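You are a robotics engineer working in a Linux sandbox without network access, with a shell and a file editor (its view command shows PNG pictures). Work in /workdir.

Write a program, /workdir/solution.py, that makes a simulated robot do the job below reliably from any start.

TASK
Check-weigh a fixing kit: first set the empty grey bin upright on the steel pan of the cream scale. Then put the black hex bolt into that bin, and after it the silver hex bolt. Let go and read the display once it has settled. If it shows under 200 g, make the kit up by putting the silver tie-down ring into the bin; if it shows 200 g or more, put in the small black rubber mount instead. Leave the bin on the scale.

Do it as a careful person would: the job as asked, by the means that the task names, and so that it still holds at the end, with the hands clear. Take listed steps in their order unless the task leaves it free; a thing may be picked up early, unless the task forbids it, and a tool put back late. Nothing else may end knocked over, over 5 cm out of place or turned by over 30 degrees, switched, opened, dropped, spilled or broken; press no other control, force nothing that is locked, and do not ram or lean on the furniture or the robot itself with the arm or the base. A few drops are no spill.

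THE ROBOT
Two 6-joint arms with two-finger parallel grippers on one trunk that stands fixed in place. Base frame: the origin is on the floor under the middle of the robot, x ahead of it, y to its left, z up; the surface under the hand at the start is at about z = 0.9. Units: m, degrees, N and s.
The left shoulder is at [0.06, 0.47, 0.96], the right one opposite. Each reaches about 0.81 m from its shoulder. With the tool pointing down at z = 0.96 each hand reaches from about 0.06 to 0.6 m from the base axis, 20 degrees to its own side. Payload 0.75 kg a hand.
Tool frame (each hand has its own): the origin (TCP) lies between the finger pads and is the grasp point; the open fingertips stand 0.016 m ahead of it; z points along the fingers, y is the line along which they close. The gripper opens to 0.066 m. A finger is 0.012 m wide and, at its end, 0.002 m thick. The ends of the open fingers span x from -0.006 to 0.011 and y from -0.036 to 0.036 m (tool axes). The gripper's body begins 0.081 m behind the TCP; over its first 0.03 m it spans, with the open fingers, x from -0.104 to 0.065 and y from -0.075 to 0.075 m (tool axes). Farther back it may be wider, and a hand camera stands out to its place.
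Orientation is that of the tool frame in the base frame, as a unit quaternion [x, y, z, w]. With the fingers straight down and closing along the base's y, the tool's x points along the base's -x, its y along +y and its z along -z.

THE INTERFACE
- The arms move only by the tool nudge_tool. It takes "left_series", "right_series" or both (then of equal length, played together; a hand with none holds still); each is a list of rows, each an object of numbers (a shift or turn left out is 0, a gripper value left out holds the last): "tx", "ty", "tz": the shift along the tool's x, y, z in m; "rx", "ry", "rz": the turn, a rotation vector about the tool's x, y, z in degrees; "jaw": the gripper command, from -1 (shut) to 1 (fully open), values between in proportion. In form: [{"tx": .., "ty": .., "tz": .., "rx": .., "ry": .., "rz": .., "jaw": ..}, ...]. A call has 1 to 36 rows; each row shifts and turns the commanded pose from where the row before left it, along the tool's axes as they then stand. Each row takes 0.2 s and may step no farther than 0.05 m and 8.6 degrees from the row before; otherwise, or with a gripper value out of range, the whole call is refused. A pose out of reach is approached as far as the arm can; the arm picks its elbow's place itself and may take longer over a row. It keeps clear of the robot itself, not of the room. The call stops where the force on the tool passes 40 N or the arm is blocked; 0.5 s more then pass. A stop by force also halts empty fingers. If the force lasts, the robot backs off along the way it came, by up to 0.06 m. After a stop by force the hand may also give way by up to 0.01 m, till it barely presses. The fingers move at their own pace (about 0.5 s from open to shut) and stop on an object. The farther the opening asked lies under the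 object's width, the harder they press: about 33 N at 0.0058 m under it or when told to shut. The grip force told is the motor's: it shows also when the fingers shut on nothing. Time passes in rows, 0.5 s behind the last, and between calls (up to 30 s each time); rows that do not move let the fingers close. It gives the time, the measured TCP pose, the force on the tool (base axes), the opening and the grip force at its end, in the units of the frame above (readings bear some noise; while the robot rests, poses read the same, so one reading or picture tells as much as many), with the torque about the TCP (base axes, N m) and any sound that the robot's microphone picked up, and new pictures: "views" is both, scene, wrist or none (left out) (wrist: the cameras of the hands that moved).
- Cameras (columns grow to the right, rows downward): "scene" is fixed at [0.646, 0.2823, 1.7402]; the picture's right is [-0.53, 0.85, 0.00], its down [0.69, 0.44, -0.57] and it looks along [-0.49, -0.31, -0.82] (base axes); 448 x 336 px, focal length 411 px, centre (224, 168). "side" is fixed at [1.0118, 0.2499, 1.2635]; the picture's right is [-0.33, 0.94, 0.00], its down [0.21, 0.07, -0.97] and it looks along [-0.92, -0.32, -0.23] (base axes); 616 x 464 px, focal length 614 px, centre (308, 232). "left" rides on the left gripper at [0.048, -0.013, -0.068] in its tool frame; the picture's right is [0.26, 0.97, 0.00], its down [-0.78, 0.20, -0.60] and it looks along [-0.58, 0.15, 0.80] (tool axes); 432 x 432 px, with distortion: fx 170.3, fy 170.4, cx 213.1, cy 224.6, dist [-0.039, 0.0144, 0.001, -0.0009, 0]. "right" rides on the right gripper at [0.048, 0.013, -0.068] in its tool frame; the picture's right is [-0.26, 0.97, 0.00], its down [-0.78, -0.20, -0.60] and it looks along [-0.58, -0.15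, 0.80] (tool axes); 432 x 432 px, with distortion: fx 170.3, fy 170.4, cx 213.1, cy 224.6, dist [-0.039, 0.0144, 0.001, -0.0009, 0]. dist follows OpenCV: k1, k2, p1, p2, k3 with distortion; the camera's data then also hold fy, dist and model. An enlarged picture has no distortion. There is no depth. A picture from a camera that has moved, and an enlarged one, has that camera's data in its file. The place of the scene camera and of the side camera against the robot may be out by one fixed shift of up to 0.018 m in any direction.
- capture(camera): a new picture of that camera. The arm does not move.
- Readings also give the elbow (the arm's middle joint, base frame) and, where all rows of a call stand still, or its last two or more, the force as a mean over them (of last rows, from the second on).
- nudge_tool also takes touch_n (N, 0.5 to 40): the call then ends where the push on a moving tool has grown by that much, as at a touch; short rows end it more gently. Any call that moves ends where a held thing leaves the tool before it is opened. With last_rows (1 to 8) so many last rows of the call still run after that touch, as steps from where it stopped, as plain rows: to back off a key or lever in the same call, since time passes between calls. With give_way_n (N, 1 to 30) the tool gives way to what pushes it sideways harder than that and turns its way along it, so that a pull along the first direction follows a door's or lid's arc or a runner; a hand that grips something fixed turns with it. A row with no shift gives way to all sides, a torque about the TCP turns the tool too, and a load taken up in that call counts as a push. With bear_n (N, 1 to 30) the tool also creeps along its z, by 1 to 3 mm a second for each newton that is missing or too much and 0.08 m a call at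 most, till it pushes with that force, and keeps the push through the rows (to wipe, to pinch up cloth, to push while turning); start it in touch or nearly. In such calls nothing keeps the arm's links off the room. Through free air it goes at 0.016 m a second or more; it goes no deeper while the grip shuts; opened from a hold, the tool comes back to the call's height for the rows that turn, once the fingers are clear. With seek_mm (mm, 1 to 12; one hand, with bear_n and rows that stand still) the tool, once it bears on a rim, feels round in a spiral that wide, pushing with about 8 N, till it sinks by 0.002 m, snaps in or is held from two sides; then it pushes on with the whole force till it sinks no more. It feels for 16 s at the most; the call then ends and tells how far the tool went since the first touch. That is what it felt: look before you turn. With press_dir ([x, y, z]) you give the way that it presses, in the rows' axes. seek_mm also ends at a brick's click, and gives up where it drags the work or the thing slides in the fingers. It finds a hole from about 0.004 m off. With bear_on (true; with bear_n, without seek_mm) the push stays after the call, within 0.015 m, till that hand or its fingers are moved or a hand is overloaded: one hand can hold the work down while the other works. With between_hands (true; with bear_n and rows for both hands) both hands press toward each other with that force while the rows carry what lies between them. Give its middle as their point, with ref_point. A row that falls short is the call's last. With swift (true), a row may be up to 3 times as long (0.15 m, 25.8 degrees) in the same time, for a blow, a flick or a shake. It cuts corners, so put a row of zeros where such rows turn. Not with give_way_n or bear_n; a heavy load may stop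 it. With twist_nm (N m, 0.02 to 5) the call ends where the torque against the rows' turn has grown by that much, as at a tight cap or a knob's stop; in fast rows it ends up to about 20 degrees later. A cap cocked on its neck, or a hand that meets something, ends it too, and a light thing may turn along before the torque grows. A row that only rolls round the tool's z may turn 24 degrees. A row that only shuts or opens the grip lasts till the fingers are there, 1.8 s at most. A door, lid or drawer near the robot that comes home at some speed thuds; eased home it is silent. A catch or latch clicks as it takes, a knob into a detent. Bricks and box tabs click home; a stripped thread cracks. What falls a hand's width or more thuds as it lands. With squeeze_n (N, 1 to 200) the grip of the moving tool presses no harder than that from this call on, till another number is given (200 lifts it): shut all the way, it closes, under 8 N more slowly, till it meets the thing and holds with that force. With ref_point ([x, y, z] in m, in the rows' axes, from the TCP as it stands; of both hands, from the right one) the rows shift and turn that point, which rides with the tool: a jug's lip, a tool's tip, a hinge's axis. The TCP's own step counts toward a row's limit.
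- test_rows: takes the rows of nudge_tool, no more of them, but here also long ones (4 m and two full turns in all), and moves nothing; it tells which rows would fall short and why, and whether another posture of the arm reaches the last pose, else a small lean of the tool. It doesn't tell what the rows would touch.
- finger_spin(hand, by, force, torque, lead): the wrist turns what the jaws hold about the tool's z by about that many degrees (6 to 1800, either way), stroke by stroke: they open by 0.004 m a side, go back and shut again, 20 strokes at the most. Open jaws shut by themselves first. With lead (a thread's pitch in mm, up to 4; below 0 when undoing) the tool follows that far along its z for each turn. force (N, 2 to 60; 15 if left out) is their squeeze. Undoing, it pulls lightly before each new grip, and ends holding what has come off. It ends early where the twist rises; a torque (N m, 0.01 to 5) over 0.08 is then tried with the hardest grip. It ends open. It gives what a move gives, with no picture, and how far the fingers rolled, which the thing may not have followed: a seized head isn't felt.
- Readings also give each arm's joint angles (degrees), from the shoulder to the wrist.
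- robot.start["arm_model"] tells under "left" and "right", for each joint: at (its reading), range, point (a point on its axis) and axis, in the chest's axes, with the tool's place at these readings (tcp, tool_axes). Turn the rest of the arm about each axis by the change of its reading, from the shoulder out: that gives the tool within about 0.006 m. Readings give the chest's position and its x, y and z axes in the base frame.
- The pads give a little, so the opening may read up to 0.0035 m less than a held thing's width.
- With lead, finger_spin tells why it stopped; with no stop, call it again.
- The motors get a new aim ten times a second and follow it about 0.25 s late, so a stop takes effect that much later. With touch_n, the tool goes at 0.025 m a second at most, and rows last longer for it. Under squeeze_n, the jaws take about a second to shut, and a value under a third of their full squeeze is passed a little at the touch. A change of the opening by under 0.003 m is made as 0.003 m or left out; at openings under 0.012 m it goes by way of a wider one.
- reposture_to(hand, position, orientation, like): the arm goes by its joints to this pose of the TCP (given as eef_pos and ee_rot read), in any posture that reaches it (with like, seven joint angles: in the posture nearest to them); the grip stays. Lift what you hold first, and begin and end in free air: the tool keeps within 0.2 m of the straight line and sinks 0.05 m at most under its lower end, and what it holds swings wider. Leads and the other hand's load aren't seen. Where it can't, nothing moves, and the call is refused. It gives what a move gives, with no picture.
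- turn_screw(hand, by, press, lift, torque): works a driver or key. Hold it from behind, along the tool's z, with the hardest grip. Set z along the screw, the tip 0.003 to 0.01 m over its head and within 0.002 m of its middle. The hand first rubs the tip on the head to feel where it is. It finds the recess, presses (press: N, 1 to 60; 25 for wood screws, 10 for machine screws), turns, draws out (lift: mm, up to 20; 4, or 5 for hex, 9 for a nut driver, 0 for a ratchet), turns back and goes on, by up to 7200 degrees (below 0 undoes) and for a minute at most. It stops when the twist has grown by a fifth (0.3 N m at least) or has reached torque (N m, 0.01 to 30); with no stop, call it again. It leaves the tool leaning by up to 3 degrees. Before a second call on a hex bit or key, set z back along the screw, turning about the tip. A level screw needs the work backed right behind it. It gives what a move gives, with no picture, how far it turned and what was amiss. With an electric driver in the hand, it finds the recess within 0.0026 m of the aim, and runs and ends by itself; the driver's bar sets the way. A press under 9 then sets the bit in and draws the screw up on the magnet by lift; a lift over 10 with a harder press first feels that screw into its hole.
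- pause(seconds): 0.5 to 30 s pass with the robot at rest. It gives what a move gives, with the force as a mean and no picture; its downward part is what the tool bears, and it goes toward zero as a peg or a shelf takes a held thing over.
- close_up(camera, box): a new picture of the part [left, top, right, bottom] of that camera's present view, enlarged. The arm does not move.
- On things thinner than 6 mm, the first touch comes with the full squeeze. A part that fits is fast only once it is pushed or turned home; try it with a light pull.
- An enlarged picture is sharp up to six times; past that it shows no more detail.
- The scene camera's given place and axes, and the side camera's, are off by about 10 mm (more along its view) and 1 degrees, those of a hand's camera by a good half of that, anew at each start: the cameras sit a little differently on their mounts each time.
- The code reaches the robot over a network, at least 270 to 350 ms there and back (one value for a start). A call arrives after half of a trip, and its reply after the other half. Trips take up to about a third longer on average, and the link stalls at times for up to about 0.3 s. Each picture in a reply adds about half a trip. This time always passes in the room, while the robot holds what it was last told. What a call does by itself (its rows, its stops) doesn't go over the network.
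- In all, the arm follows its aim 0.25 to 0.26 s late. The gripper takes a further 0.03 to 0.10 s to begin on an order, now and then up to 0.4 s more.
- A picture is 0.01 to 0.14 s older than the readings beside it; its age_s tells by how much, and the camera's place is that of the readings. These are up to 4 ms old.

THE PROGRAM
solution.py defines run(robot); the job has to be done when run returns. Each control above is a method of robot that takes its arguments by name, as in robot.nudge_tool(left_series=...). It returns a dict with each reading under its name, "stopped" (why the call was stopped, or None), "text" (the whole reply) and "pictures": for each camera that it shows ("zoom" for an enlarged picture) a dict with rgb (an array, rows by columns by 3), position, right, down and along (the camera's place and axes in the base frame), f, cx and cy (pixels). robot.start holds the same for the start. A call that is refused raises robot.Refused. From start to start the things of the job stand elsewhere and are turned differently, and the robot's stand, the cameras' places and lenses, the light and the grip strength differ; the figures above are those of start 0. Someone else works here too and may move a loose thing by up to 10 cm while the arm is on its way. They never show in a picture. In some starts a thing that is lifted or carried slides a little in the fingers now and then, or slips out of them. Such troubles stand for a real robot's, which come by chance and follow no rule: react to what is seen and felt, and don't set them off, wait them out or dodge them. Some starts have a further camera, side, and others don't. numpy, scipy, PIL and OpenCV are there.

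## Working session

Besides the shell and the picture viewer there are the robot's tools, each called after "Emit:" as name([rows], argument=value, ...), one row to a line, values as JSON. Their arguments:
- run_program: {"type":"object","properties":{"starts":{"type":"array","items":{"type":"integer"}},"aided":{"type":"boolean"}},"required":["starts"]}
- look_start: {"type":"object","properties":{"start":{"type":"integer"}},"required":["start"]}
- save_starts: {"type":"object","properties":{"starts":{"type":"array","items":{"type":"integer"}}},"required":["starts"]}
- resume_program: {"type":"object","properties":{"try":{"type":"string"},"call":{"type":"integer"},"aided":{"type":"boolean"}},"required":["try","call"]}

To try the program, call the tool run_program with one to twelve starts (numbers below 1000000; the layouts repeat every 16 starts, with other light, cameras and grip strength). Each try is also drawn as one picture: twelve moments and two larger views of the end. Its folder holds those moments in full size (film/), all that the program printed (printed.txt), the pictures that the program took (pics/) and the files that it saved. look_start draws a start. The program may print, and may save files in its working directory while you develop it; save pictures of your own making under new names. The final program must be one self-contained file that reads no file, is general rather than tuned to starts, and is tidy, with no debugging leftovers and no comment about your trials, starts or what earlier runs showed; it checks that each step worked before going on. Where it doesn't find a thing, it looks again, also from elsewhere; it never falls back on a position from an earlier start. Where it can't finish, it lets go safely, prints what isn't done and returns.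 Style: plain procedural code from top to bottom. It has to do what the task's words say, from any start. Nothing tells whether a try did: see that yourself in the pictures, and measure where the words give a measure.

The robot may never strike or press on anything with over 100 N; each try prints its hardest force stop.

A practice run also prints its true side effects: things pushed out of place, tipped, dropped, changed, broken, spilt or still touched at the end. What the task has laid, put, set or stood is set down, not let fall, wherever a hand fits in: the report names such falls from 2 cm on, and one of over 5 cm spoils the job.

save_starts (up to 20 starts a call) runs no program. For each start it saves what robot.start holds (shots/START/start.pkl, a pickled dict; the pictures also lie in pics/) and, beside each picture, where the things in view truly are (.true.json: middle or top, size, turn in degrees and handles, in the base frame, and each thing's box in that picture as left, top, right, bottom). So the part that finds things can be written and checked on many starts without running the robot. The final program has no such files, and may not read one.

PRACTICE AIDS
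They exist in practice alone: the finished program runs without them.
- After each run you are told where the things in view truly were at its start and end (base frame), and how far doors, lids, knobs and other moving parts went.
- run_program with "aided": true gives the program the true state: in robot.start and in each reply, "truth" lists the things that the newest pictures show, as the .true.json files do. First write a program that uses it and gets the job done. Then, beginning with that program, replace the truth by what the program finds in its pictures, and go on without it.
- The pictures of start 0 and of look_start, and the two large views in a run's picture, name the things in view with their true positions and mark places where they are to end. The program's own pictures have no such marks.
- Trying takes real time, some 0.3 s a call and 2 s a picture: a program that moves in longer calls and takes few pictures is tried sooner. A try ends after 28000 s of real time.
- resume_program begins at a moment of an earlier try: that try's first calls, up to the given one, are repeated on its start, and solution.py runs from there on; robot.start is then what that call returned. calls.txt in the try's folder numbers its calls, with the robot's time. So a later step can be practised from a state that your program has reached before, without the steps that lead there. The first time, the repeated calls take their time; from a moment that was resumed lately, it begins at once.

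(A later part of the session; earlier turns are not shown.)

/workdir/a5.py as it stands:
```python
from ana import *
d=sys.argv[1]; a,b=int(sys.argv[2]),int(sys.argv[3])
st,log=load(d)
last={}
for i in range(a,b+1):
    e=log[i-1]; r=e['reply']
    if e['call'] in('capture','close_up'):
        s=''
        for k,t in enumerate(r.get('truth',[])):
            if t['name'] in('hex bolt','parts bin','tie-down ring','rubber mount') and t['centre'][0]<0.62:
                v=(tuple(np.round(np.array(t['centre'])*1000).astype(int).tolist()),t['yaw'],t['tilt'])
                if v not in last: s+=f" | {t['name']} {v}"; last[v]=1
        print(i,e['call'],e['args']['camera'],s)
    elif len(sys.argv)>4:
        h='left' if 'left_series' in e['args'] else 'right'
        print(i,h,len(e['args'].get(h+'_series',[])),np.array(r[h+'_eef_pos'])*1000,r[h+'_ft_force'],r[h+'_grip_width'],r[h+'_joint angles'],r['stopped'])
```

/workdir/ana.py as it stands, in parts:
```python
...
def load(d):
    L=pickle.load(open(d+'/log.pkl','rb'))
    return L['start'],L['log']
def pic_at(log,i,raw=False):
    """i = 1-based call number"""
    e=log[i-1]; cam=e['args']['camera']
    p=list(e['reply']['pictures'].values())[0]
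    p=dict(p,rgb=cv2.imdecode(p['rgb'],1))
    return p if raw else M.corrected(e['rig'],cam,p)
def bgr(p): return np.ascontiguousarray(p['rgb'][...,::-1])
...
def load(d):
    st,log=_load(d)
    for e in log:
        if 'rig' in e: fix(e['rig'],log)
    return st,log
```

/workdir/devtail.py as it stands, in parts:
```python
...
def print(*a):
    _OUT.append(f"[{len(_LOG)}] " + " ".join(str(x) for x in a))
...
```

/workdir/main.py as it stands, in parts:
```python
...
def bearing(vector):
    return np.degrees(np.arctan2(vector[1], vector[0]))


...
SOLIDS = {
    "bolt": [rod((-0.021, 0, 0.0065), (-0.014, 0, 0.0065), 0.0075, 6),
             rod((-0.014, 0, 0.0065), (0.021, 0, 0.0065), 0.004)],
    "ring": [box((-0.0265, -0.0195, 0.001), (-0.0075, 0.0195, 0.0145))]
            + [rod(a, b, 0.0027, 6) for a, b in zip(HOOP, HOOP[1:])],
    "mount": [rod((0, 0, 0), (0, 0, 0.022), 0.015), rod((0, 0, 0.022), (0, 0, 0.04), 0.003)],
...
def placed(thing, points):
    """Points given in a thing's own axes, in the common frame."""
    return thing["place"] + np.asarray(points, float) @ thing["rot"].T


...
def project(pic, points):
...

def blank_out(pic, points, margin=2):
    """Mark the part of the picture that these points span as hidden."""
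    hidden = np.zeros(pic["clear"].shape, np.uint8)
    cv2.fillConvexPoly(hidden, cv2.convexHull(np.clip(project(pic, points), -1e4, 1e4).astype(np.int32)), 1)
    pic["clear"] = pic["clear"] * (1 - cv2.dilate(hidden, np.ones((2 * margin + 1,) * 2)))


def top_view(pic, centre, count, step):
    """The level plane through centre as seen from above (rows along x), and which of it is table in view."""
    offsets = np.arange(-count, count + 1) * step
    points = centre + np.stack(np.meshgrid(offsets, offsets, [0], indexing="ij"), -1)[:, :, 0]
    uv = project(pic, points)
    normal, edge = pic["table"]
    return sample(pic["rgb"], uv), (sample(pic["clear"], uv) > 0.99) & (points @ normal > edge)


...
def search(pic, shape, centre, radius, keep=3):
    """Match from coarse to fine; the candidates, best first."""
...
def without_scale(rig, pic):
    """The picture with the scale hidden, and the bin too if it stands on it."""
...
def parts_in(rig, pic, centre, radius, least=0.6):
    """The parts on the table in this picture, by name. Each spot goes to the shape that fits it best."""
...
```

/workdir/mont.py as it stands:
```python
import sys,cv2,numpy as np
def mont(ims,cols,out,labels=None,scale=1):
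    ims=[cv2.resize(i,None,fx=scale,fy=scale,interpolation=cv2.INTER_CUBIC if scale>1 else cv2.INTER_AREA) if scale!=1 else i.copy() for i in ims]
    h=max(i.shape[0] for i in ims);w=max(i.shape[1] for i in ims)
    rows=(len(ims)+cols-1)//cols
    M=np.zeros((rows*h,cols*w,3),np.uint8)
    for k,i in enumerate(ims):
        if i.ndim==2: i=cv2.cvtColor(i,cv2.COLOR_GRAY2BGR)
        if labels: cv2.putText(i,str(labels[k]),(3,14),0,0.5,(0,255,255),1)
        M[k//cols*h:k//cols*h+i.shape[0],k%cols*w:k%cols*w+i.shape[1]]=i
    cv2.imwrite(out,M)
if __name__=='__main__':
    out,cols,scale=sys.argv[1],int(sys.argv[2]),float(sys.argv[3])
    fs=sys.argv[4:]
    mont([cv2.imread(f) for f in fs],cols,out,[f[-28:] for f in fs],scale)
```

Emit:
run_program(starts=[1,2,5,11,12,13,14,15], aided=true)

```text
start 1: the program ran to its end; ended at 260 s after 160 calls; force stops 0; side effects: none; picture: runs/011_start1/film.png
truly, at the start (base frame, m): parts bin middle [0.39, 0.194, 0.925], turned -36.0 degrees; parts scale pan top [0.415, 0.0, 0.941], turned -90.0 degrees; hex bolt middle [0.37, -0.237, 0.907], turned -163.0 degrees; hex bolt middle [0.467, -0.285, 0.907], turned 43.0 degrees; tie-down ring middle [0.363, -0.155, 0.907], turned -37.0 degrees; rubber mount middle [0.347, -0.334, 0.92], turned 12.0 degrees; scale tare button middle [0.317, -0.055, 0.935], slid to -0.0 (shut 0.0, open 0.002); parts scale middle [0.39, 0.0, 0.92], turned -90.0 degrees; test battery middle [0.54, 0.1, 0.927], turned -93.0 degrees; first pronged nut middle [0.55, -0.17, 0.925], slid to 0.0 (shut 0.0, open 0.008); wire connector middle [0.52, -0.02, 0.908], turned -60.0 degrees; second pronged nut middle [0.55, -0.27, 0.925], slid to 0.0 (shut 0.0, open 0.008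); mounting block middle [0.55, -0.17, 0.909], turned -87.0 degrees; insulating tape middle [0.52, 0.19, 0.909], turned -90.0 degrees; mounting block middle [0.55, -0.27, 0.909], turned -92.0 degrees; wire connector middle [0.55, -0.06, 0.908], turned -100.0 degrees
truly, at the end (base frame, m): parts bin middle [0.415, -0.006, 0.966], turned 1.0 degrees; parts scale pan top [0.415, 0.0, 0.941], turned -90.0 degrees; hex bolt middle [0.436, -0.043, 0.952], turned -106.0 degrees; hex bolt middle [0.408, -0.028, 0.952], turned 82.0 degrees; tie-down ring middle [0.425, 0.021, 0.952], turned -45.0 degrees; rubber mount middle [0.347, -0.334, 0.92], turned 12.0 degrees; scale tare button middle [0.317, -0.055, 0.935], slid to -0.0 (shut 0.0, open 0.002); third pronged nut middle [0.55, -0.37, 0.925], slid to 0.0 (shut 0.0, open 0.008); mounting block middle [0.55, -0.37, 0.909], turned -95.0 degrees; second pronged nut middle [0.55, -0.27, 0.925], slid to 0.0 (shut 0.0, open 0.008); strip fuse middle [0.52, 0.47, 0.906], turned -93.0 degrees; mounting block middle [0.55, -0.27, 0.909], turned -92.0 degrees; puck light middle [0.53, -0.5, 0.908], turned -90.0 degrees; insulating tape middle [0.52, 0.19, 0.909], turned -90.0 degrees; test probe middle [0.565, 0.345, 0.905], turned 180.0 degrees; strip fuse middle [0.56, 0.47, 0.906], turned -93.0 degrees
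truly, parts that move: scale tare button slides from 0 (shut) to 2 (open) mm: -0 at the start, -0 to -0 on the way, -0 at the end; first pronged nut slides from 0 (shut) to 8 (open) mm: 0 at the start, 0 to 0 on the way, 0 at the end; second pronged nut slides from 0 (shut) to 8 (open) mm: 0 at the start, 0 to 0 on the way, 0 at the end; third pronged nut slides from 0 (shut) to 8 (open) mm: 0 at the start, 0 to 0 on the way, 0 at the end
[158] The kit is made up and weighs 215 g. |

start 2: the program ran to its end; ended at 252 s after 168 calls; force stops 0; side effects: none; picture: runs/011_start2/film.png
truly, at the start (base frame, m): parts bin middle [0.419, 0.357, 0.925], turned -35.0 degrees; parts scale pan top [0.465, 0.05, 0.941], turned -90.0 degrees; hex bolt middle [0.477, -0.101, 0.907], turned -111.0 degrees; hex bolt middle [0.493, -0.256, 0.907], turned 150.0 degrees; tie-down ring middle [0.389, -0.12, 0.907], turned 145.0 degrees; rubber mount middle [0.41, -0.192, 0.92], turned -97.0 degrees; scale tare button middle [0.367, -0.005, 0.935], slid to -0.0 (shut 0.0, open 0.002); parts scale middle [0.44, 0.05, 0.92], turned -90.0 degrees; first pronged nut middle [0.6, -0.12, 0.925], slid to 0.0 (shut 0.0, open 0.008); test battery middle [0.59, 0.15, 0.927], turned -93.0 degrees; mounting block middle [0.6, -0.12, 0.909], turned -87.0 degrees; wire connector middle [0.57, 0.03, 0.908], turned -60.0 degrees; insulating tape middle [0.57, 0.24, 0.909], turned -90.0 degrees; second pronged nut middle [0.6, -0.22, 0.925], slid to 0.0 (shut 0.0, open 0.008); wire connector middle [0.6, -0.01, 0.908], turned -100.0 degrees; mounting block middle [0.6, -0.22, 0.909], turned -92.0 degrees
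truly, at the end (base frame, m): parts bin middle [0.465, 0.033, 0.966], turned 0.0 degrees; parts scale pan top [0.465, 0.05, 0.941], turned -90.0 degrees; hex bolt middle [0.49, 0.065, 0.952], turned -130.0 degrees; hex bolt middle [0.486, 0.034, 0.951], turned -121.0 degrees; tie-down ring middle [0.473, 0.052, 0.96], turned 129.0 degrees; rubber mount middle [0.41, -0.192, 0.92], turned -97.0 degrees; scale tare button middle [0.367, -0.005, 0.935], slid to -0.0 (shut 0.0, open 0.002); parts scale middle [0.44, 0.05, 0.92], turned -90.0 degrees; insulating tape middle [0.57, 0.24, 0.909], turned -90.0 degrees; puck light middle [0.58, -0.45, 0.908], turned -90.0 degrees; third pronged nut middle [0.6, -0.32, 0.925], slid to 0.0 (shut 0.0, open 0.008)
truly, parts that move: scale tare button slides from 0 (shut) to 2 (open) mm: -0 at the start, -0 to -0 on the way, -0 at the end; first pronged nut slides from 0 (shut) to 8 (open) mm: 0 at the start, 0 to 0 on the way, 0 at the end; second pronged nut slides from 0 (shut) to 8 (open) mm: 0 at the start, 0 to 0 on the way, 0 at the end; third pronged nut slides from 0 (shut) to 8 (open) mm: 0 at the start, 0 to 0 on the way, 0 at the end
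[166] The kit is made up and weighs 215 g. |

start 5: the program ran to its end; ended at 254 s after 146 calls; force stops 0; side effects: none; picture: runs/011_start5/film.png
truly, at the start (base frame, m): parts bin middle [0.376, 0.282, 0.925], turned 174.0 degrees; parts scale pan top [0.415, 0.0, 0.941], turned -90.0 degrees; hex bolt middle [0.474, -0.279, 0.907], turned 38.0 degrees; hex bolt middle [0.306, -0.327, 0.907], turned -59.0 degrees; tie-down ring middle [0.333, -0.16, 0.907], turned 64.0 degrees; rubber mount middle [0.358, -0.264, 0.92], turned 175.0 degrees; scale tare button middle [0.317, -0.055, 0.935], slid to -0.0 (shut 0.0, open 0.002); parts scale middle [0.39, 0.0, 0.92], turned -90.0 degrees; test battery middle [0.54, 0.1, 0.927], turned -93.0 degrees; insulating tape middle [0.52, 0.19, 0.909], turned -90.0 degrees; wire connector middle [0.52, -0.02, 0.908], turned -60.0 degrees; first pronged nut middle [0.55, -0.17, 0.925], slid to 0.0 (shut 0.0, open 0.008); mounting block middle [0.55, -0.17, 0.909], turned -87.0 degrees; wire connector middle [0.55, -0.06, 0.908], turned -100.0 degrees; second pronged nut middle [0.55, -0.27, 0.925], slid to 0.0 (shut 0.0, open 0.008); mounting block middle [0.55, -0.27, 0.909], turned -92.0 degrees
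truly, at the end (base frame, m): parts bin middle [0.422, -0.005, 0.966], turned -178.0 degrees; parts scale pan top [0.415, 0.0, 0.941], turned -90.0 degrees; hex bolt middle [0.426, -0.026, 0.951], turned 91.0 degrees; hex bolt middle [0.306, -0.327, 0.907], turned -59.0 degrees; tie-down ring middle [0.333, -0.16, 0.907], turned 64.0 degrees; rubber mount middle [0.358, -0.264, 0.92], turned 175.0 degrees; scale tare button middle [0.317, -0.055, 0.935], slid to -0.0 (shut 0.0, open 0.002); third pronged nut middle [0.55, -0.37, 0.925], slid to 0.0 (shut 0.0, open 0.008); strip fuse middle [0.52, 0.47, 0.906], turned -93.0 degrees; second pronged nut middle [0.55, -0.27, 0.925], slid to 0.0 (shut 0.0, open 0.008); mounting block middle [0.55, -0.37, 0.909], turned -95.0 degrees; mounting block middle [0.55, -0.27, 0.909], turned -92.0 degrees; insulating tape middle [0.52, 0.19, 0.909], turned -90.0 degrees; first pronged nut middle [0.55, -0.17, 0.925], slid to 0.0 (shut 0.0, open 0.008); strip fuse middle [0.56, 0.47, 0.906], turned -93.0 degrees; test probe middle [0.565, 0.345, 0.905], turned 180.0 degrees
truly, parts that move: scale tare button slides from 0 (shut) to 2 (open) mm: -0 at the start, -0 to -0 on the way, -0 at the end; first pronged nut slides from 0 (shut) to 8 (open) mm: 0 at the start, 0 to 0 on the way, 0 at the end; second pronged nut slides from 0 (shut) to 8 (open) mm: 0 at the start, 0 to 0 on the way, 0 at the end; third pronged nut slides from 0 (shut) to 8 (open) mm: 0 at the start, 0 to 0 on the way, 0 at the end
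[144] Stopped: the silver bolt could not be put into the bin. Not done: the silver bolt, the ring or the mount. |

start 11: the program ran to its end; ended at 325 s after 203 calls; force stops 0; side effects: none; picture: runs/011_start11/film.png
truly, at the start (base frame, m): parts bin middle [0.357, 0.202, 0.925], turned 108.0 degrees; parts scale pan top [0.415, 0.0, 0.941], turned -90.0 degrees; hex bolt middle [0.39, -0.15, 0.907], turned -108.0 degrees; hex bolt middle [0.434, -0.148, 0.907], turned -86.0 degrees; tie-down ring middle [0.284, -0.176, 0.907], turned 127.0 degrees; rubber mount middle [0.26, -0.372, 0.92], turned -63.0 degrees; scale tare button middle [0.317, -0.055, 0.935], slid to -0.0 (shut 0.0, open 0.002); parts scale middle [0.39, 0.0, 0.92], turned -90.0 degrees; first pronged nut middle [0.55, -0.17, 0.925], slid to 0.0 (shut 0.0, open 0.008); mounting block middle [0.55, -0.17, 0.909], turned -87.0 degrees; second pronged nut middle [0.55, -0.27, 0.925], slid to 0.0 (shut 0.0, open 0.008); wire connector middle [0.52, -0.02, 0.908], turned -60.0 degrees; mounting block middle [0.55, -0.27, 0.909], turned -92.0 degrees; test battery middle [0.54, 0.1, 0.927], turned -93.0 degrees; insulating tape middle [0.52, 0.19, 0.909], turned -90.0 degrees; wire connector middle [0.55, -0.06, 0.908], turned -100.0 degrees
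truly, at the end (base frame, m): parts bin middle [0.413, -0.01, 0.966], turned 180.0 degrees; parts scale pan top [0.415, 0.0, 0.941], turned -90.0 degrees; hex bolt middle [0.438, -0.048, 0.952], turned -107.0 degrees; hex bolt middle [0.423, 0.018, 0.95], turned -111.0 degrees; tie-down ring middle [0.388, -0.008, 0.952], turned 118.0 degrees; rubber mount middle [0.26, -0.372, 0.92], turned -63.0 degrees; scale tare button middle [0.317, -0.055, 0.935], slid to -0.0 (shut 0.0, open 0.002); third pronged nut middle [0.55, -0.37, 0.925], slid to 0.0 (shut 0.0, open 0.008); second pronged nut middle [0.55, -0.27, 0.925], slid to 0.0 (shut 0.0, open 0.008); mounting block middle [0.55, -0.37, 0.909], turned -95.0 degrees; mounting block middle [0.55, -0.27, 0.909], turned -92.0 degrees; insulating tape middle [0.52, 0.19, 0.909], turned -90.0 degrees; puck light middle [0.53, -0.5, 0.908], turned -90.0 degrees; test probe middle [0.565, 0.345, 0.905], turned 180.0 degrees; first pronged nut middle [0.55, -0.17, 0.925], slid to 0.0 (shut 0.0, open 0.008); test probe middle [0.565, 0.275, 0.905], turned -180.0 degrees
truly, parts that move: scale tare button slides from 0 (shut) to 2 (open) mm: -0 at the start, -0 to -0 on the way, -0 at the end; first pronged nut slides from 0 (shut) to 8 (open) mm: 0 at the start, 0 to 0 on the way, 0 at the end; second pronged nut slides from 0 (shut) to 8 (open) mm: 0 at the start, 0 to 0 on the way, 0 at the end; relays drawer slides from 0 (shut) to 368 (open) mm: 0 at the start, 0 to 0 on the way, 0 at the end; third pronged nut slides from 0 (shut) to 8 (open) mm: 0 at the start, 0 to 0 on the way, 0 at the end
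[201] The kit is made up and weighs 215 g. | 116:slip

start 12: the program ran to its end; ended at 274 s after 179 calls; force stops 0; side effects: none; picture: runs/011_start12/film.png
truly, at the start (base frame, m): parts bin middle [0.396, 0.277, 0.925], turned 161.0 degrees; parts scale pan top [0.415, -0.05, 0.941], turned -90.0 degrees; hex bolt middle [0.387, -0.346, 0.907], turned 96.0 degrees; hex bolt middle [0.355, -0.423, 0.907], turned 22.0 degrees; tie-down ring middle [0.25, -0.243, 0.907], turned -150.0 degrees; rubber mount middle [0.288, -0.316, 0.92], turned 8.0 degrees; scale tare button middle [0.317, -0.105, 0.935], slid to -0.0 (shut 0.0, open 0.002); parts scale middle [0.39, -0.05, 0.92], turned -90.0 degrees; second pronged nut middle [0.55, -0.32, 0.925], slid to 0.0 (shut 0.0, open 0.008); first pronged nut middle [0.55, -0.22, 0.925], slid to 0.0 (shut 0.0, open 0.008); test battery middle [0.54, 0.05, 0.927], turned -93.0 degrees; mounting block middle [0.55, -0.32, 0.909], turned -92.0 degrees; mounting block middle [0.55, -0.22, 0.909], turned -87.0 degrees; insulating tape middle [0.52, 0.14, 0.909], turned -90.0 degrees; third pronged nut middle [0.55, -0.42, 0.925], slid to 0.0 (shut 0.0, open 0.008); wire connector middle [0.52, -0.07, 0.908], turned -60.0 degrees
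truly, at the end (base frame, m): parts bin middle [0.411, -0.041, 0.966], turned 180.0 degrees; parts scale pan top [0.415, -0.05, 0.941], turned -90.0 degrees; hex bolt middle [0.399, -0.056, 0.951], turned 72.0 degrees; hex bolt middle [0.405, -0.001, 0.952], turned 28.0 degrees; tie-down ring middle [0.426, -0.034, 0.956], turned -55.0 degrees; rubber mount middle [0.288, -0.316, 0.92], turned 8.0 degrees; scale tare button middle [0.317, -0.105, 0.935], slid to -0.0 (shut 0.0, open 0.002); strip fuse middle [0.52, 0.42, 0.906], turned -93.0 degrees; second pronged nut middle [0.55, -0.32, 0.925], slid to 0.0 (shut 0.0, open 0.008); third pronged nut middle [0.55, -0.42, 0.925], slid to 0.0 (shut 0.0, open 0.008); mounting block middle [0.55, -0.32, 0.909], turned -92.0 degrees; mounting block middle [0.55, -0.42, 0.909], turned -95.0 degrees; parts scale middle [0.39, -0.05, 0.92], turned -90.0 degrees; first pronged nut middle [0.55, -0.22, 0.925], slid to 0.0 (shut 0.0, open 0.008); strip fuse middle [0.56, 0.42, 0.906], turned -93.0 degrees; mounting block middle [0.55, -0.22, 0.909], turned -87.0 degrees
truly, parts that move: scale tare button slides from 0 (shut) to 2 (open) mm: -0 at the start, -0 to -0 on the way, -0 at the end; second pronged nut slides from 0 (shut) to 8 (open) mm: 0 at the start, 0 to 0 on the way, 0 at the end; first pronged nut slides from 0 (shut) to 8 (open) mm: 0 at the start, 0 to 0 on the way, 0 at the end; third pronged nut slides from 0 (shut) to 8 (open) mm: 0 at the start, 0 to 0 on the way, 0 at the end
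[177] The kit is made up and weighs 215 g. |

start 13: the program ran to its end; ended at 285 s after 179 calls; force stops 0; side effects: none; picture: runs/011_start13/film.png
truly, at the start (base frame, m): parts bin middle [0.392, 0.356, 0.925], turned 17.0 degrees; parts scale pan top [0.465, 0.05, 0.941], turned -90.0 degrees; hex bolt middle [0.427, -0.154, 0.907], turned -116.0 degrees; hex bolt middle [0.368, -0.258, 0.907], turned -7.0 degrees; tie-down ring middle [0.298, -0.086, 0.907], turned -171.0 degrees; rubber mount middle [0.501, -0.264, 0.92], turned 92.0 degrees; scale tare button middle [0.367, -0.005, 0.935], slid to -0.0 (shut 0.0, open 0.002); parts scale middle [0.44, 0.05, 0.92], turned -90.0 degrees; test battery middle [0.59, 0.15, 0.927], turned -93.0 degrees; insulating tape middle [0.57, 0.24, 0.909], turned -90.0 degrees; wire connector middle [0.57, 0.03, 0.908], turned -60.0 degrees; first pronged nut middle [0.6, -0.12, 0.925], slid to 0.0 (shut 0.0, open 0.008); mounting block middle [0.6, -0.12, 0.909], turned -87.0 degrees; wire connector middle [0.6, -0.01, 0.908], turned -100.0 degrees; second pronged nut middle [0.6, -0.22, 0.925], slid to 0.0 (shut 0.0, open 0.008); test battery middle [0.665, 0.15, 0.927], turned -91.0 degrees
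truly, at the end (base frame, m): parts bin middle [0.458, 0.032, 0.966], turned -1.0 degrees; parts scale pan top [0.465, 0.05, 0.941], turned -90.0 degrees; hex bolt middle [0.485, 0.01, 0.952], turned -116.0 degrees; hex bolt middle [0.478, 0.025, 0.952], turned 60.0 degrees; tie-down ring middle [0.45, 0.054, 0.952], turned 101.0 degrees; rubber mount middle [0.501, -0.264, 0.92], turned 92.0 degrees; parts scale middle [0.44, 0.05, 0.92], turned -90.0 degrees; scale tare button middle [0.367, -0.005, 0.935], slid to -0.0 (shut 0.0, open 0.002); insulating tape middle [0.57, 0.24, 0.909], turned -90.0 degrees; puck light middle [0.58, -0.45, 0.908], turned -90.0 degrees; third pronged nut middle [0.6, -0.32, 0.925], slid to 0.0 (shut 0.0, open 0.008); mounting block middle [0.6, -0.32, 0.909], turned -95.0 degrees
truly, parts that move: scale tare button slides from 0 (shut) to 2 (open) mm: -0 at the start, -0 to -0 on the way, -0 at the end; first pronged nut slides from 0 (shut) to 8 (open) mm: 0 at the start, 0 to 0 on the way, 0 at the end; second pronged nut slides from 0 (shut) to 8 (open) mm: 0 at the start, 0 to 0 on the way, 0 at the end; third pronged nut slides from 0 (shut) to 8 (open) mm: 0 at the start, 0 to 0 on the way, 0 at the end; pliers drawer slides from 0 (shut) to 368 (open) mm: 0 at the start, 0 to 0 on the way, 0 at the end
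[177] The kit is made up and weighs 215 g. | 59:slip

start 14: the program ran to its end; ended at 247 s after 146 calls; force stops 0; side effects: none; picture: runs/011_start14/film.png
truly, at the start (base frame, m): parts bin middle [0.395, 0.276, 0.925], turned 31.0 degrees; parts scale pan top [0.415, 0.0, 0.941], turned -90.0 degrees; hex bolt middle [0.311, -0.235, 0.907], turned -58.0 degrees; hex bolt middle [0.453, -0.349, 0.907], turned 1.0 degrees; tie-down ring middle [0.252, -0.134, 0.907], turned -4.0 degrees; rubber mount middle [0.367, -0.213, 0.92], turned 142.0 degrees; scale tare button middle [0.317, -0.055, 0.935], slid to -0.0 (shut 0.0, open 0.002); parts scale middle [0.39, 0.0, 0.92], turned -90.0 degrees; test battery middle [0.54, 0.1, 0.927], turned -93.0 degrees; wire connector middle [0.52, -0.02, 0.908], turned -60.0 degrees; insulating tape middle [0.52, 0.19, 0.909], turned -90.0 degrees; first pronged nut middle [0.55, -0.17, 0.925], slid to 0.0 (shut 0.0, open 0.008); wire connector middle [0.55, -0.06, 0.908], turned -100.0 degrees; mounting block middle [0.55, -0.17, 0.909], turned -87.0 degrees; second pronged nut middle [0.55, -0.27, 0.925], slid to 0.0 (shut 0.0, open 0.008); test battery middle [0.615, 0.1, 0.927], turned -91.0 degrees
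truly, at the end (base frame, m): parts bin middle [0.402, -0.011, 0.966], turned -1.0 degrees; parts scale pan top [0.415, 0.0, 0.941], turned -90.0 degrees; hex bolt middle [0.428, -0.036, 0.952], turned 81.0 degrees; hex bolt middle [0.453, -0.349, 0.907], turned 1.0 degrees; tie-down ring middle [0.252, -0.134, 0.907], turned -4.0 degrees; rubber mount middle [0.367, -0.213, 0.92], turned 142.0 degrees; scale tare button middle [0.317, -0.055, 0.935], slid to -0.0 (shut 0.0, open 0.002); third pronged nut middle [0.55, -0.37, 0.925], slid to 0.0 (shut 0.0, open 0.008); second pronged nut middle [0.55, -0.27, 0.925], slid to 0.0 (shut 0.0, open 0.008); strip fuse middle [0.52, 0.47, 0.906], turned -93.0 degrees; mounting block middle [0.55, -0.37, 0.909], turned -95.0 degrees; mounting block middle [0.55, -0.27, 0.909], turned -92.0 degrees; puck light middle [0.53, -0.5, 0.908], turned -90.0 degrees; insulating tape middle [0.52, 0.19, 0.909], turned -90.0 degrees; first pronged nut middle [0.55, -0.17, 0.925], slid to 0.0 (shut 0.0, open 0.008); strip fuse middle [0.56, 0.47, 0.906], turned -93.0 degrees
truly, parts that move: scale tare button slides from 0 (shut) to 2 (open) mm: -0 at the start, -0 to -0 on the way, -0 at the end; first pronged nut slides from 0 (shut) to 8 (open) mm: 0 at the start, 0 to 0 on the way, 0 at the end; second pronged nut slides from 0 (shut) to 8 (open) mm: 0 at the start, 0 to 0 on the way, 0 at the end; third pronged nut slides from 0 (shut) to 8 (open) mm: 0 at the start, 0 to 0 on the way, 0 at the end
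[144] Stopped: the silver bolt could not be put into the bin. Not done: the silver bolt, the ring or the mount. |

start 15: the program ran to its end; ended at 266 s after 168 calls; force stops 0; side effects: none; picture: runs/011_start15/film.png
truly, at the start (base frame, m): parts bin middle [0.391, 0.353, 0.925], turned -22.0 degrees; parts scale pan top [0.465, 0.05, 0.941], turned -90.0 degrees; hex bolt middle [0.525, -0.232, 0.907], turned -55.0 degrees; hex bolt middle [0.352, -0.24, 0.907], turned -67.0 degrees; tie-down ring middle [0.293, -0.055, 0.907], turned 169.0 degrees; rubber mount middle [0.448, -0.281, 0.92], turned -60.0 degrees; scale tare button middle [0.367, -0.005, 0.935], slid to -0.0 (shut 0.0, open 0.002); parts scale middle [0.44, 0.05, 0.92], turned -90.0 degrees; first pronged nut middle [0.6, -0.12, 0.925], slid to 0.0 (shut 0.0, open 0.008); wire connector middle [0.57, 0.03, 0.908], turned -60.0 degrees; test battery middle [0.59, 0.15, 0.927], turned -93.0 degrees; mounting block middle [0.6, -0.12, 0.909], turned -87.0 degrees; insulating tape middle [0.57, 0.24, 0.909], turned -90.0 degrees; wire connector middle [0.6, -0.01, 0.908], turned -100.0 degrees; second pronged nut middle [0.6, -0.22, 0.925], slid to 0.0 (shut 0.0, open 0.008); mounting block middle [0.6, -0.22, 0.909], turned -92.0 degrees
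truly, at the end (base frame, m): parts bin middle [0.46, 0.037, 0.966], turned -1.0 degrees; parts scale pan top [0.465, 0.05, 0.941], turned -90.0 degrees; hex bolt middle [0.467, 0.029, 0.952], turned 89.0 degrees; hex bolt middle [0.495, 0.058, 0.952], turned 49.0 degrees; tie-down ring middle [0.458, 0.07, 0.952], turned 117.0 degrees; rubber mount middle [0.448, -0.281, 0.92], turned -60.0 degrees; scale tare button middle [0.367, -0.005, 0.935], slid to -0.0 (shut 0.0, open 0.002); insulating tape middle [0.57, 0.24, 0.909], turned -90.0 degrees; parts scale middle [0.44, 0.05, 0.92], turned -90.0 degrees; third pronged nut middle [0.6, -0.32, 0.925], slid to 0.0 (shut 0.0, open 0.008); puck light middle [0.58, -0.45, 0.908], turned -90.0 degrees; mounting block middle [0.6, -0.32, 0.909], turned -95.0 degrees
truly, parts that move: scale tare button slides from 0 (shut) to 2 (open) mm: -0 at the start, -0 to -0 on the way, -0 at the end; first pronged nut slides from 0 (shut) to 8 (open) mm: 0 at the start, 0 to 0 on the way, 0 at the end; second pronged nut slides from 0 (shut) to 8 (open) mm: 0 at the start, 0 to 0 on the way, 0 at the end; third pronged nut slides from 0 (shut) to 8 (open) mm: 0 at the start, 0 to 0 on the way, 0 at the end; relays drawer slides from 0 (shut) to 368 (open) mm: 0 at the start, 0 to 0 on the way, 0 at the end
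[166] The kit is made up and weighs 215 g. |
```

```bash
cd /workdir; for s in 5 14; do echo "== $s"; sed -n '/silver bolt/,$p' runs/011_start$s/out.txt | cut -c1-160 | head -32; done
```

```text
== 5
[91] silver bolt
[96]    mount? [ 353.4 -281.3] -10 score 0.94 mean 0.80 dark 0.25
[96]    bolt? [ 304.6 -344.3] -56 score 0.88 mean 0.96 dark 0.00
[96]    ring? [ 327.9 -179.3] 154 score 0.84 mean 0.94 dark 0.00
[96]    mount? [ 539.4 -284.3] -10 score 0.74 mean 1.05 dark 0.02
[96]    mount? [ 538.6 -184.5] -10 score 0.73 mean 0.93 dark 0.02
[103]    mount? [ 353.4 -281.3] -10 score 0.94 mean 0.80 dark 0.25
[103]    bolt? [ 304.6 -344.3] -56 score 0.88 mean 0.96 dark 0.00
[103]    ring? [ 327.9 -179.3] 154 score 0.84 mean 0.93 dark 0.00
[103]    mount? [ 539.4 -284.3] -10 score 0.74 mean 1.05 dark 0.02
[103]    mount? [ 538.6 -184.5] -10 score 0.73 mean 0.93 dark 0.02
[110]    mount? [ 354.1 -281. ] -10 score 0.92 mean 1.33 dark 0.11
[110]    ring? [ 327.9 -178.3] 154 score 0.83 mean 1.05 dark 0.01
[112]    mount? [ 357.9 -278.3] -10 score 0.92 mean 0.91 dark 0.25
[112]    bolt? [ 306.9 -342.8] -60 score 0.86 mean 0.89 dark 0.00
[119]    mount? [ 353.4 -281.3] -10 score 0.94 mean 0.80 dark 0.25
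[119]    bolt? [ 304.6 -344.3] -56 score 0.89 mean 0.96 dark 0.00
[119]    ring? [ 327.9 -179.3] 154 score 0.84 mean 0.93 dark 0.00
[119]    mount? [ 539.4 -284.3] -10 score 0.74 mean 1.05 dark 0.02
[119]    mount? [ 538.6 -184.5] -10 score 0.73 mean 0.93 dark 0.02
[126]    mount? [ 353.4 -281.3] -10 score 0.94 mean 0.80 dark 0.25
[126]    bolt? [ 304.6 -344.3] -56 score 0.89 mean 0.96 dark 0.00
[126]    ring? [ 327.9 -179.3] 154 score 0.84 mean 0.93 dark 0.00
[126]    mount? [ 539.4 -284.3] -10 score 0.74 mean 1.04 dark 0.02
[126]    mount? [ 538.6 -184.5] -10 score 0.73 mean 0.93 dark 0.02
[133]    mount? [ 354.1 -281. ] -10 score 0.92 mean 1.30 dark 0.11
[133]    ring? [ 328.6 -178.3] 154 score 0.82 mean 1.08 dark 0.01
[135]    mount? [ 357.9 -278.3] -10 score 0.92 mean 0.90 dark 0.26
[135]    bolt? [ 306.9 -342.8] -60 score 0.87 mean 0.88 dark 0.00
[142]    mount? [ 353.4 -281.3] -10 score 0.94 mean 0.80 dark 0.25
[142]    bolt? [ 304.6 -344.3] -56 score 0.88 mean 0.96 dark 0.00
[142]    ring? [ 327.9 -179.3] 154 score 0.84 mean 0.93 dark 0.00
== 14
[91] silver bolt
[96]    mount? [ 368.4 -222.9] -10 score 0.93 mean 0.59 dark 0.36
[96]    bolt? [ 456.2 -357.2] 0 score 0.89 mean 0.97 dark 0.00
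[96]    ring? [ 253.7 -146.4] 77 score 0.80 mean 0.76 dark 0.00
[103]    mount? [ 368.4 -222.9] -10 score 0.93 mean 0.59 dark 0.36
[103]    bolt? [ 456.2 -357.2] 0 score 0.89 mean 0.97 dark 0.00
[103]    ring? [ 253.7 -146.4] 77 score 0.80 mean 0.77 dark 0.00
[110]    mount? [ 365.4 -226.4] -10 score 0.90 mean 1.18 dark 0.19
[110]    ring? [ 252.2 -149.2] 96 score 0.79 mean 0.87 dark 0.00
[112]    mount? [ 358.7 -227.4] -10 score 0.91 mean 0.73 dark 0.35
[112]    bolt? [ 442.7 -360.2] 0 score 0.77 mean 0.86 dark 0.00
[119]    mount? [ 368.4 -222.9] -10 score 0.93 mean 0.59 dark 0.36
[119]    bolt? [ 456.2 -357.2] 0 score 0.89 mean 0.97 dark 0.00
[119]    ring? [ 253.7 -146.4] 77 score 0.80 mean 0.77 dark 0.00
[126]    mount? [ 368.4 -222.9] -10 score 0.93 mean 0.60 dark 0.36
[126]    bolt? [ 456.2 -357.2] 0 score 0.89 mean 0.97 dark 0.00
[126]    ring? [ 253.7 -146.4] 77 score 0.80 mean 0.77 dark 0.00
[133]    mount? [ 364.7 -226.4] -10 score 0.90 mean 1.15 dark 0.20
[133]    ring? [ 252.2 -149.2] 98 score 0.77 mean 0.87 dark 0.00
[135]    mount? [ 358.7 -227.4] -10 score 0.90 mean 0.73 dark 0.35
[135]    bolt? [ 442.7 -360.2] 0 score 0.78 mean 0.85 dark 0.00
[142]    mount? [ 368.4 -222.9] -10 score 0.93 mean 0.60 dark 0.36
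[142]    bolt? [ 456.2 -357.2] 0 score 0.89 mean 0.97 dark 0.00
[142]    ring? [ 253.7 -146.4] 77 score 0.80 mean 0.77 dark 0.00
[144] Stopped: the silver bolt could not be put into the bin. Not done: the silver bolt, the ring or the mount.
```

```bash
cd /workdir && cat > a19.py <<'EOF'
from ana import *
ims=[];lab=[]
for arg in sys.argv[1:]:
    d,calls=arg.split(':')
    st,log=load('runs/'+d)
    for i in map(int,calls.split(',')):
        pic=pic_at(log,i); im=bgr(pic)
        im[pic['clear']<0.5]=(im[pic['clear']<0.5]*0.7+np.array([60,0,0])).astype(np.uint8)
        ims.append(im); lab.append(f'{d} {i}')
mont(ims,min(len(ims),3),'tmp/m.png',lab)
EOF
for s in 5 14; do python a5.py runs/011_start$s 96 100 1 | cut -c1-250; done; python a19.py 011_start5:96,98 011_start14:96,98
```

```text
96 close_up scene  | parts bin ((422, -5, 966), -178.0, 0) | hex bolt ((426, -26, 951), 91.0, 60) | hex bolt ((306, -327, 907), -59.0, 0) | tie-down ring ((333, -160, 907), 64.0, 0) | rubber mount ((358, -264, 920), 175.0, 0)
97 right 15 [ 289.1 -302.6 1011.4] [0.2, 2.1, 5.5] 0.0659 [43.7, -13.0, 0.0, 114.2, -10.8, 80.0, 103.6] None
98 capture right 
99 left 2 [ 240.4  370.8 1132. ] [0.5, -1.2, -0.3] 0.0246 [33.7, -28.7, 0.0, 103.4, -5.2, 103.1, 10.4] None
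100 right 15 [ 230.7 -331.7 1131.6] [0.4, 1.5, -8.0] 0.0659 [35.4, -24.8, 0.0, 100.6, 4.1, 104.1, 18.6] None
96 close_up scene  | parts bin ((402, -11, 966), -1.0, 0) | hex bolt ((428, -36, 952), 81.0, 0) | hex bolt ((453, -349, 907), 1.0, 0) | tie-down ring ((252, -134, 907), -4.0, 0) | rubber mount ((367, -213, 920), 142.0, 0)
97 right 11 [ 430.3 -344.5 1008.2] [1.6, 2.0, 6.6] 0.066 [22.3, -2.7, 0.0, 104.8, -8.0, 63.2, 22.0] None
98 capture right 
99 left 2 [ 226.7  364.4 1140.4] [-0.4, -0.6, 0.2] 0.0242 [28.7, -28.5, 0.0, 101.5, 3.7, 106.8, 11.8] None
100 right 11 [ 231.5 -341.6 1128.7] [2.0, -0.1, -9.4] 0.066 [39.3, -25.1, 0.0, 101.4, -2.8, 104.8, 16.2] None
```

View /workdir/tmp/m.png

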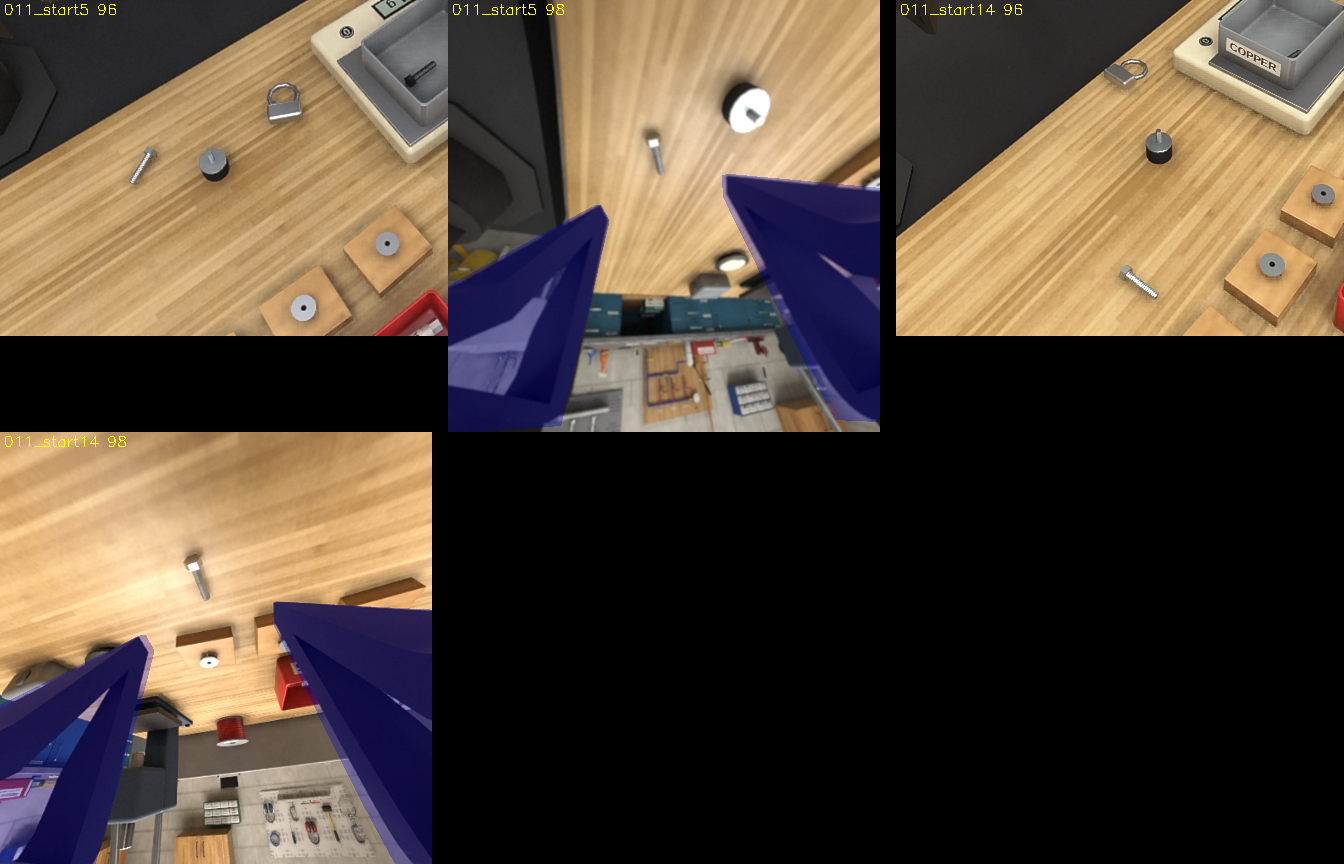

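```bash
cd /workdir && cat > a20.py <<'EOF'
from ana import *
ims=[];lab=[]
for d,i in (('011_start5',98),('011_start14',98)):
    st,log=load('runs/'+d)
    pic=pic_at(log,i); rig=log[i-1]['rig']; part=rig['things']['silver bolt']
    p=M.without_scale(rig,pic)
    for shape in ('bolt','ring','mount'):
        for f in M.search(p,shape,part['place'],0.04,2): print(d,shape,f['place']*1000,round(M.bearing(f['rot'][:,0])),f['score'])
    rgb,valid=M.top_view(p,part['place'],70,0.00075)
    w=rgb[...,0]-rgb[...,2]; wood=np.percentile(w[valid],80)
    ims+= [np.ascontiguousarray(rgb[...,::-1].astype(np.uint8)), cv2.cvtColor((255*np.clip(1-w/wood,0,1)).astype(np.uint8),cv2.COLOR_GRAY2BGR)]; lab+=[d,'']
mont(ims,4,'tmp/m.png',lab,2.2)
EOF
python a20.py
```

```text
Traceback (most recent call last):
  File "/workdir/a20.py", line 10, in <module>
    w=rgb[...,0]-rgb[...,2]; wood=np.percentile(w[valid],80)
                                  ~~~~~~~~~~~~~^^^^^^^^^^^^^
IndexError: index -1 is out of bounds for axis 0 with size 0
```

View /workdir/tmp/m.png

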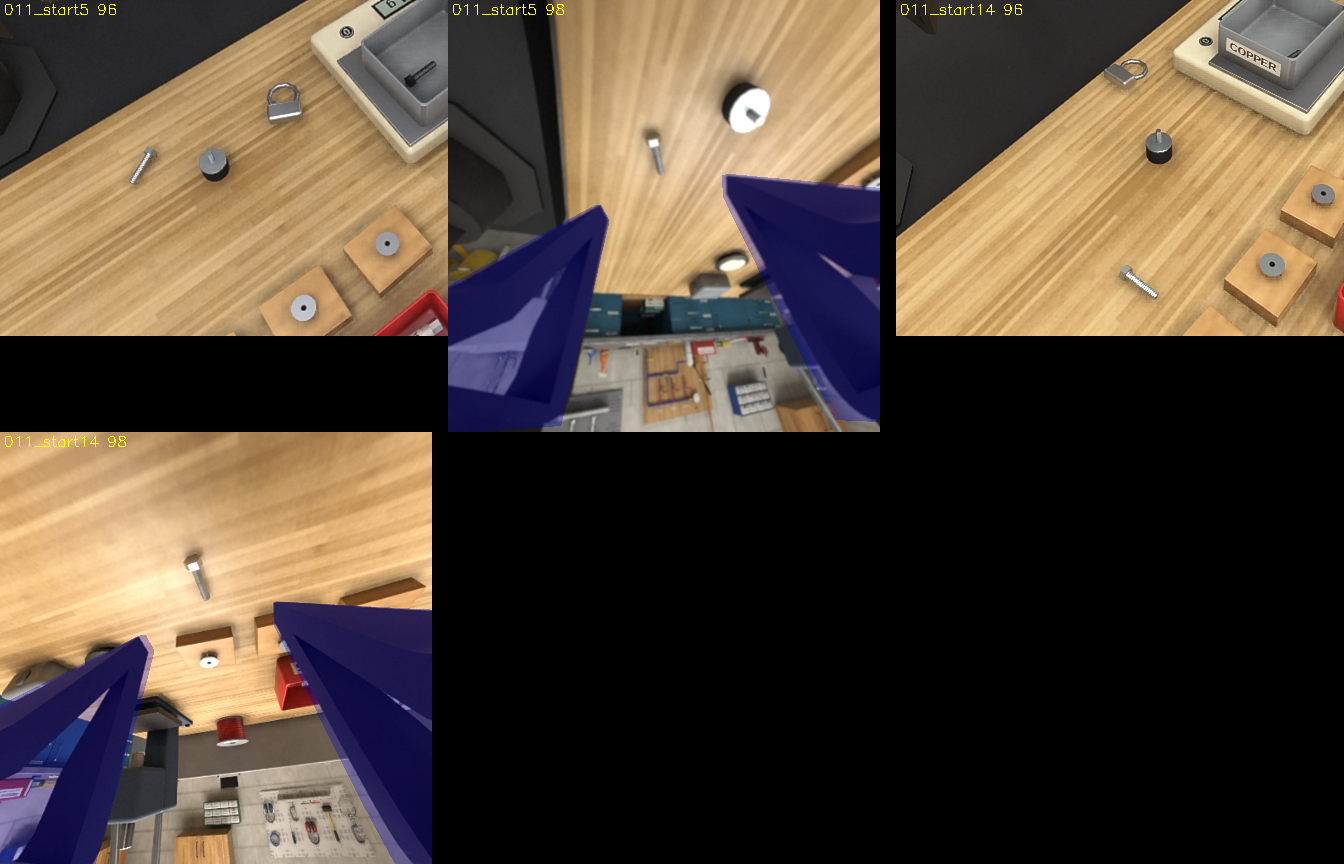

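```bash
cd /workdir && cat > a21.py <<'EOF'
from ana import *
for d,i in (('011_start5',98),('011_start14',98)):
    st,log=load('runs/'+d)
    pic=pic_at(log,i); rig=log[i-1]['rig']; part=rig['things']['silver bolt']
    pts=M.placed(rig['things']['scale'],M.SOLIDS['scale'][0])
    print('depths',(pts-pic['position'])@pic['along']*1000,'clear before/after',pic['clear'].mean(),M.without_scale(rig,pic)['clear'].mean())
    M.parts_in(rig,pic,part['place'],0.04)
EOF
python a21.py; python - <<'EOF'
s=open('/workdir/main.py').read()
old=s[s.index('def blank_out('):s.index('def top_view(')]
new='''def blank_out(pic, points, margin=2):
    """Mark the part of the picture that these points span as hidden; what is behind the camera is cut off first."""
    depth = (points - pic["position"]) @ pic["along"] - 0.01
    ahead, behind = np.flatnonzero(depth >= 0), np.flatnonzero(depth < 0)
    if len(ahead) == 0:
        return
    cuts = [points[a] + (points[b] - points[a]) * depth[a] / (depth[a] - depth[b]) for a, b in product(ahead, behind)]
    hidden = np.zeros(pic["clear"].shape, np.uint8)
    cv2.fillConvexPoly(hidden, cv2.convexHull(project(pic, [*points[ahead], *cuts]).astype(np.int32)), 1)
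    pic["clear"] = pic["clear"] * (1 - cv2.dilate(hidden, np.ones((2 * margin + 1,) * 2)))


'''
open('/workdir/main.py','w').write(s.replace(old,new))
EOF
echo after; python a21.py; for s in 11 13; do echo == $s; grep -n -B6 -A14 "left the tool" runs/011_start$s/out.txt | cut -c1-170 | head -40; done
```

```text
depths [  -1.7  -20.8 -134.2 -153.3   56.    36.9  -76.5  -95.6] clear before/after 0.72919345 0.0
depths [ -0.4 -19.2 -28.4 -47.2 149.8 131.  121.7 103. ] clear before/after 0.72680897 0.00034293553
after
depths [  -1.7  -20.8 -134.2 -153.3   56.    36.9  -76.5  -95.6] clear before/after 0.72919345 0.72919345
   bolt? [ 299.4 -340.5] -58 score 0.80 mean 0.76 dark 0.03
depths [ -0.4 -19.2 -28.4 -47.2 149.8 131.  121.7 103. ] clear before/after 0.72680897 0.72680897
   bolt? [ 447.2 -360.2] 2 score 0.76 mean 0.70 dark 0.07
== 11
63-[106]    bolt? [ 429.2 -160. ] -84 score 0.82 mean 1.00 dark 0.00
64-[107]    plan (56, 15, 0, 31) off [-0.1 -0.9 -7.7]
65-[113]    touch right 7.7/5.3 4.1/5.3 1.9/6.3 -1.2/5.7 -4.3/5.8 -5.7/10.6 -5.8/15.4
66-[113]    off [-0.2 -1.6  5.8]
67-[115]    grip right 0.0108 22.4
68-[116]    lifted 0.0108
69:[116] STOP: stopped in row 5 (right hand): the held thing left the tool; the commanded pose is now the measured one
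70:[117]    drop (68, 20, 0, array([-12., -24.]), 9, 7, 1) stopped in row 5 (right hand): the held thing left the tool; the commanded pose is now the measured one 0.0
71-[120]    on pan [0.97, 0.7, 0.67, 0.66, 0.6] [-0.5 -0.4 -0. ] [-1.3  1.4  0.2]
72-[123]    window 1.0 1.0 [-0.2  2.  -0.6]
73-[123]    digits [1 3 1] [96. 95. 96.] 0.031857584
74-[125]    window 1.0 1.0 [-0.2  2.  -0.6]
75-[125]    digits [1 3 1] [96. 95. 96.] 0.030412612
76-[130]    mount? [ 254.4 -376.8] -10 score 0.93 mean 0.50 dark 0.51
77-[130]    ring? [ 279.2 -181.8] -141 score 0.81 mean 0.82 dark 0.02
78-[130]    bolt? [ 387.9 -159.3] -159 score 0.79 mean 0.91 dark 0.01
79-[132]    bolt? [ 390.9 -158.5] -157 score 0.84 mean 0.80 dark 0.05
80-[135]    bolt? [ 390.2 -158.5] -157 score 0.82 mean 0.78 dark 0.08
81-[136]    plan (21, 15, 0, 14) off [ 0.4  1.7 -9.3]
82-[141]    touch right 9.3/5.6 5.5/5.5 1.6/5.1 -2.3/5.8 -3.2/9.6 -3.3/13.0
83-[141]    off [0.4 0.6 3.3]
84-[143]    grip right 0.011 23.3
== 13
30-[49]    bolt? [ 429.3 -138. ] -118 score 0.87 mean 0.36 dark 0.76
31-[52]    bolt? [ 429.3 -138. ] -118 score 0.87 mean 0.38 dark 0.70
32-[53]    plan (21, 25, 0, 37) off [ 0.8  1.4 -7.5]
33-[57]    touch right 7.5/5.2 4.3/5.8 1.3/5.9 -1.1/6.9 -1.4/14.4
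34-[57]    off [1.3 0.5 1.4]
35-[59]    grip right 0.0101 27.0
36:[59] STOP: stopped in row 4 (right hand): the held thing left the tool; the commanded pose is now the measured one
37-[65]    mount? [ 495.3 -242.3] -10 score 0.94 mean 0.73 dark 0.41
38-[65]    bolt? [ 366.3 -232.5] -4 score 0.86 mean 0.89 dark 0.09
39-[65]    bolt? [ 421.8 -132. ] -118 score 0.86 mean 0.39 dark 0.73
40-[65]    ring? [297.3 -63.8] -75 score 0.83 mean 0.91 dark 0.01
41-[67]    bolt? [ 427.1 -137.3] -120 score 0.87 mean 0.36 dark 0.76
42-[70]    bolt? [ 427.1 -137.3] -120 score 0.87 mean 0.38 dark 0.71
43-[71]    plan (19, 25, 0, 42) off [ 0.2  0.8 -7.7]
44-[75]    touch right 7.7/5.2 5.2/5.7 0.9/4.5 -1.1/10.0 -1.4/15.9
45-[75]    off [1.3 1.1 1.4]
46-[77]    grip right 0.0105 27.0
47-[78]    lifted 0.0105
48-[79]    drop (74, 20, -18, array([ 20., -20.]), 9, 7, 2) None 0.0105
49-[80]    hover 0.8373493975903614 0.664 [-1.8  2.1  1.4] [-0.5  0.   0.1]
50-[89]    touch right 12.4/7.3 8.7/6.0 4.8/6.0 2.3/7.3 -2.8/8.2 -3.2/10.8 -3.4/14.9
```

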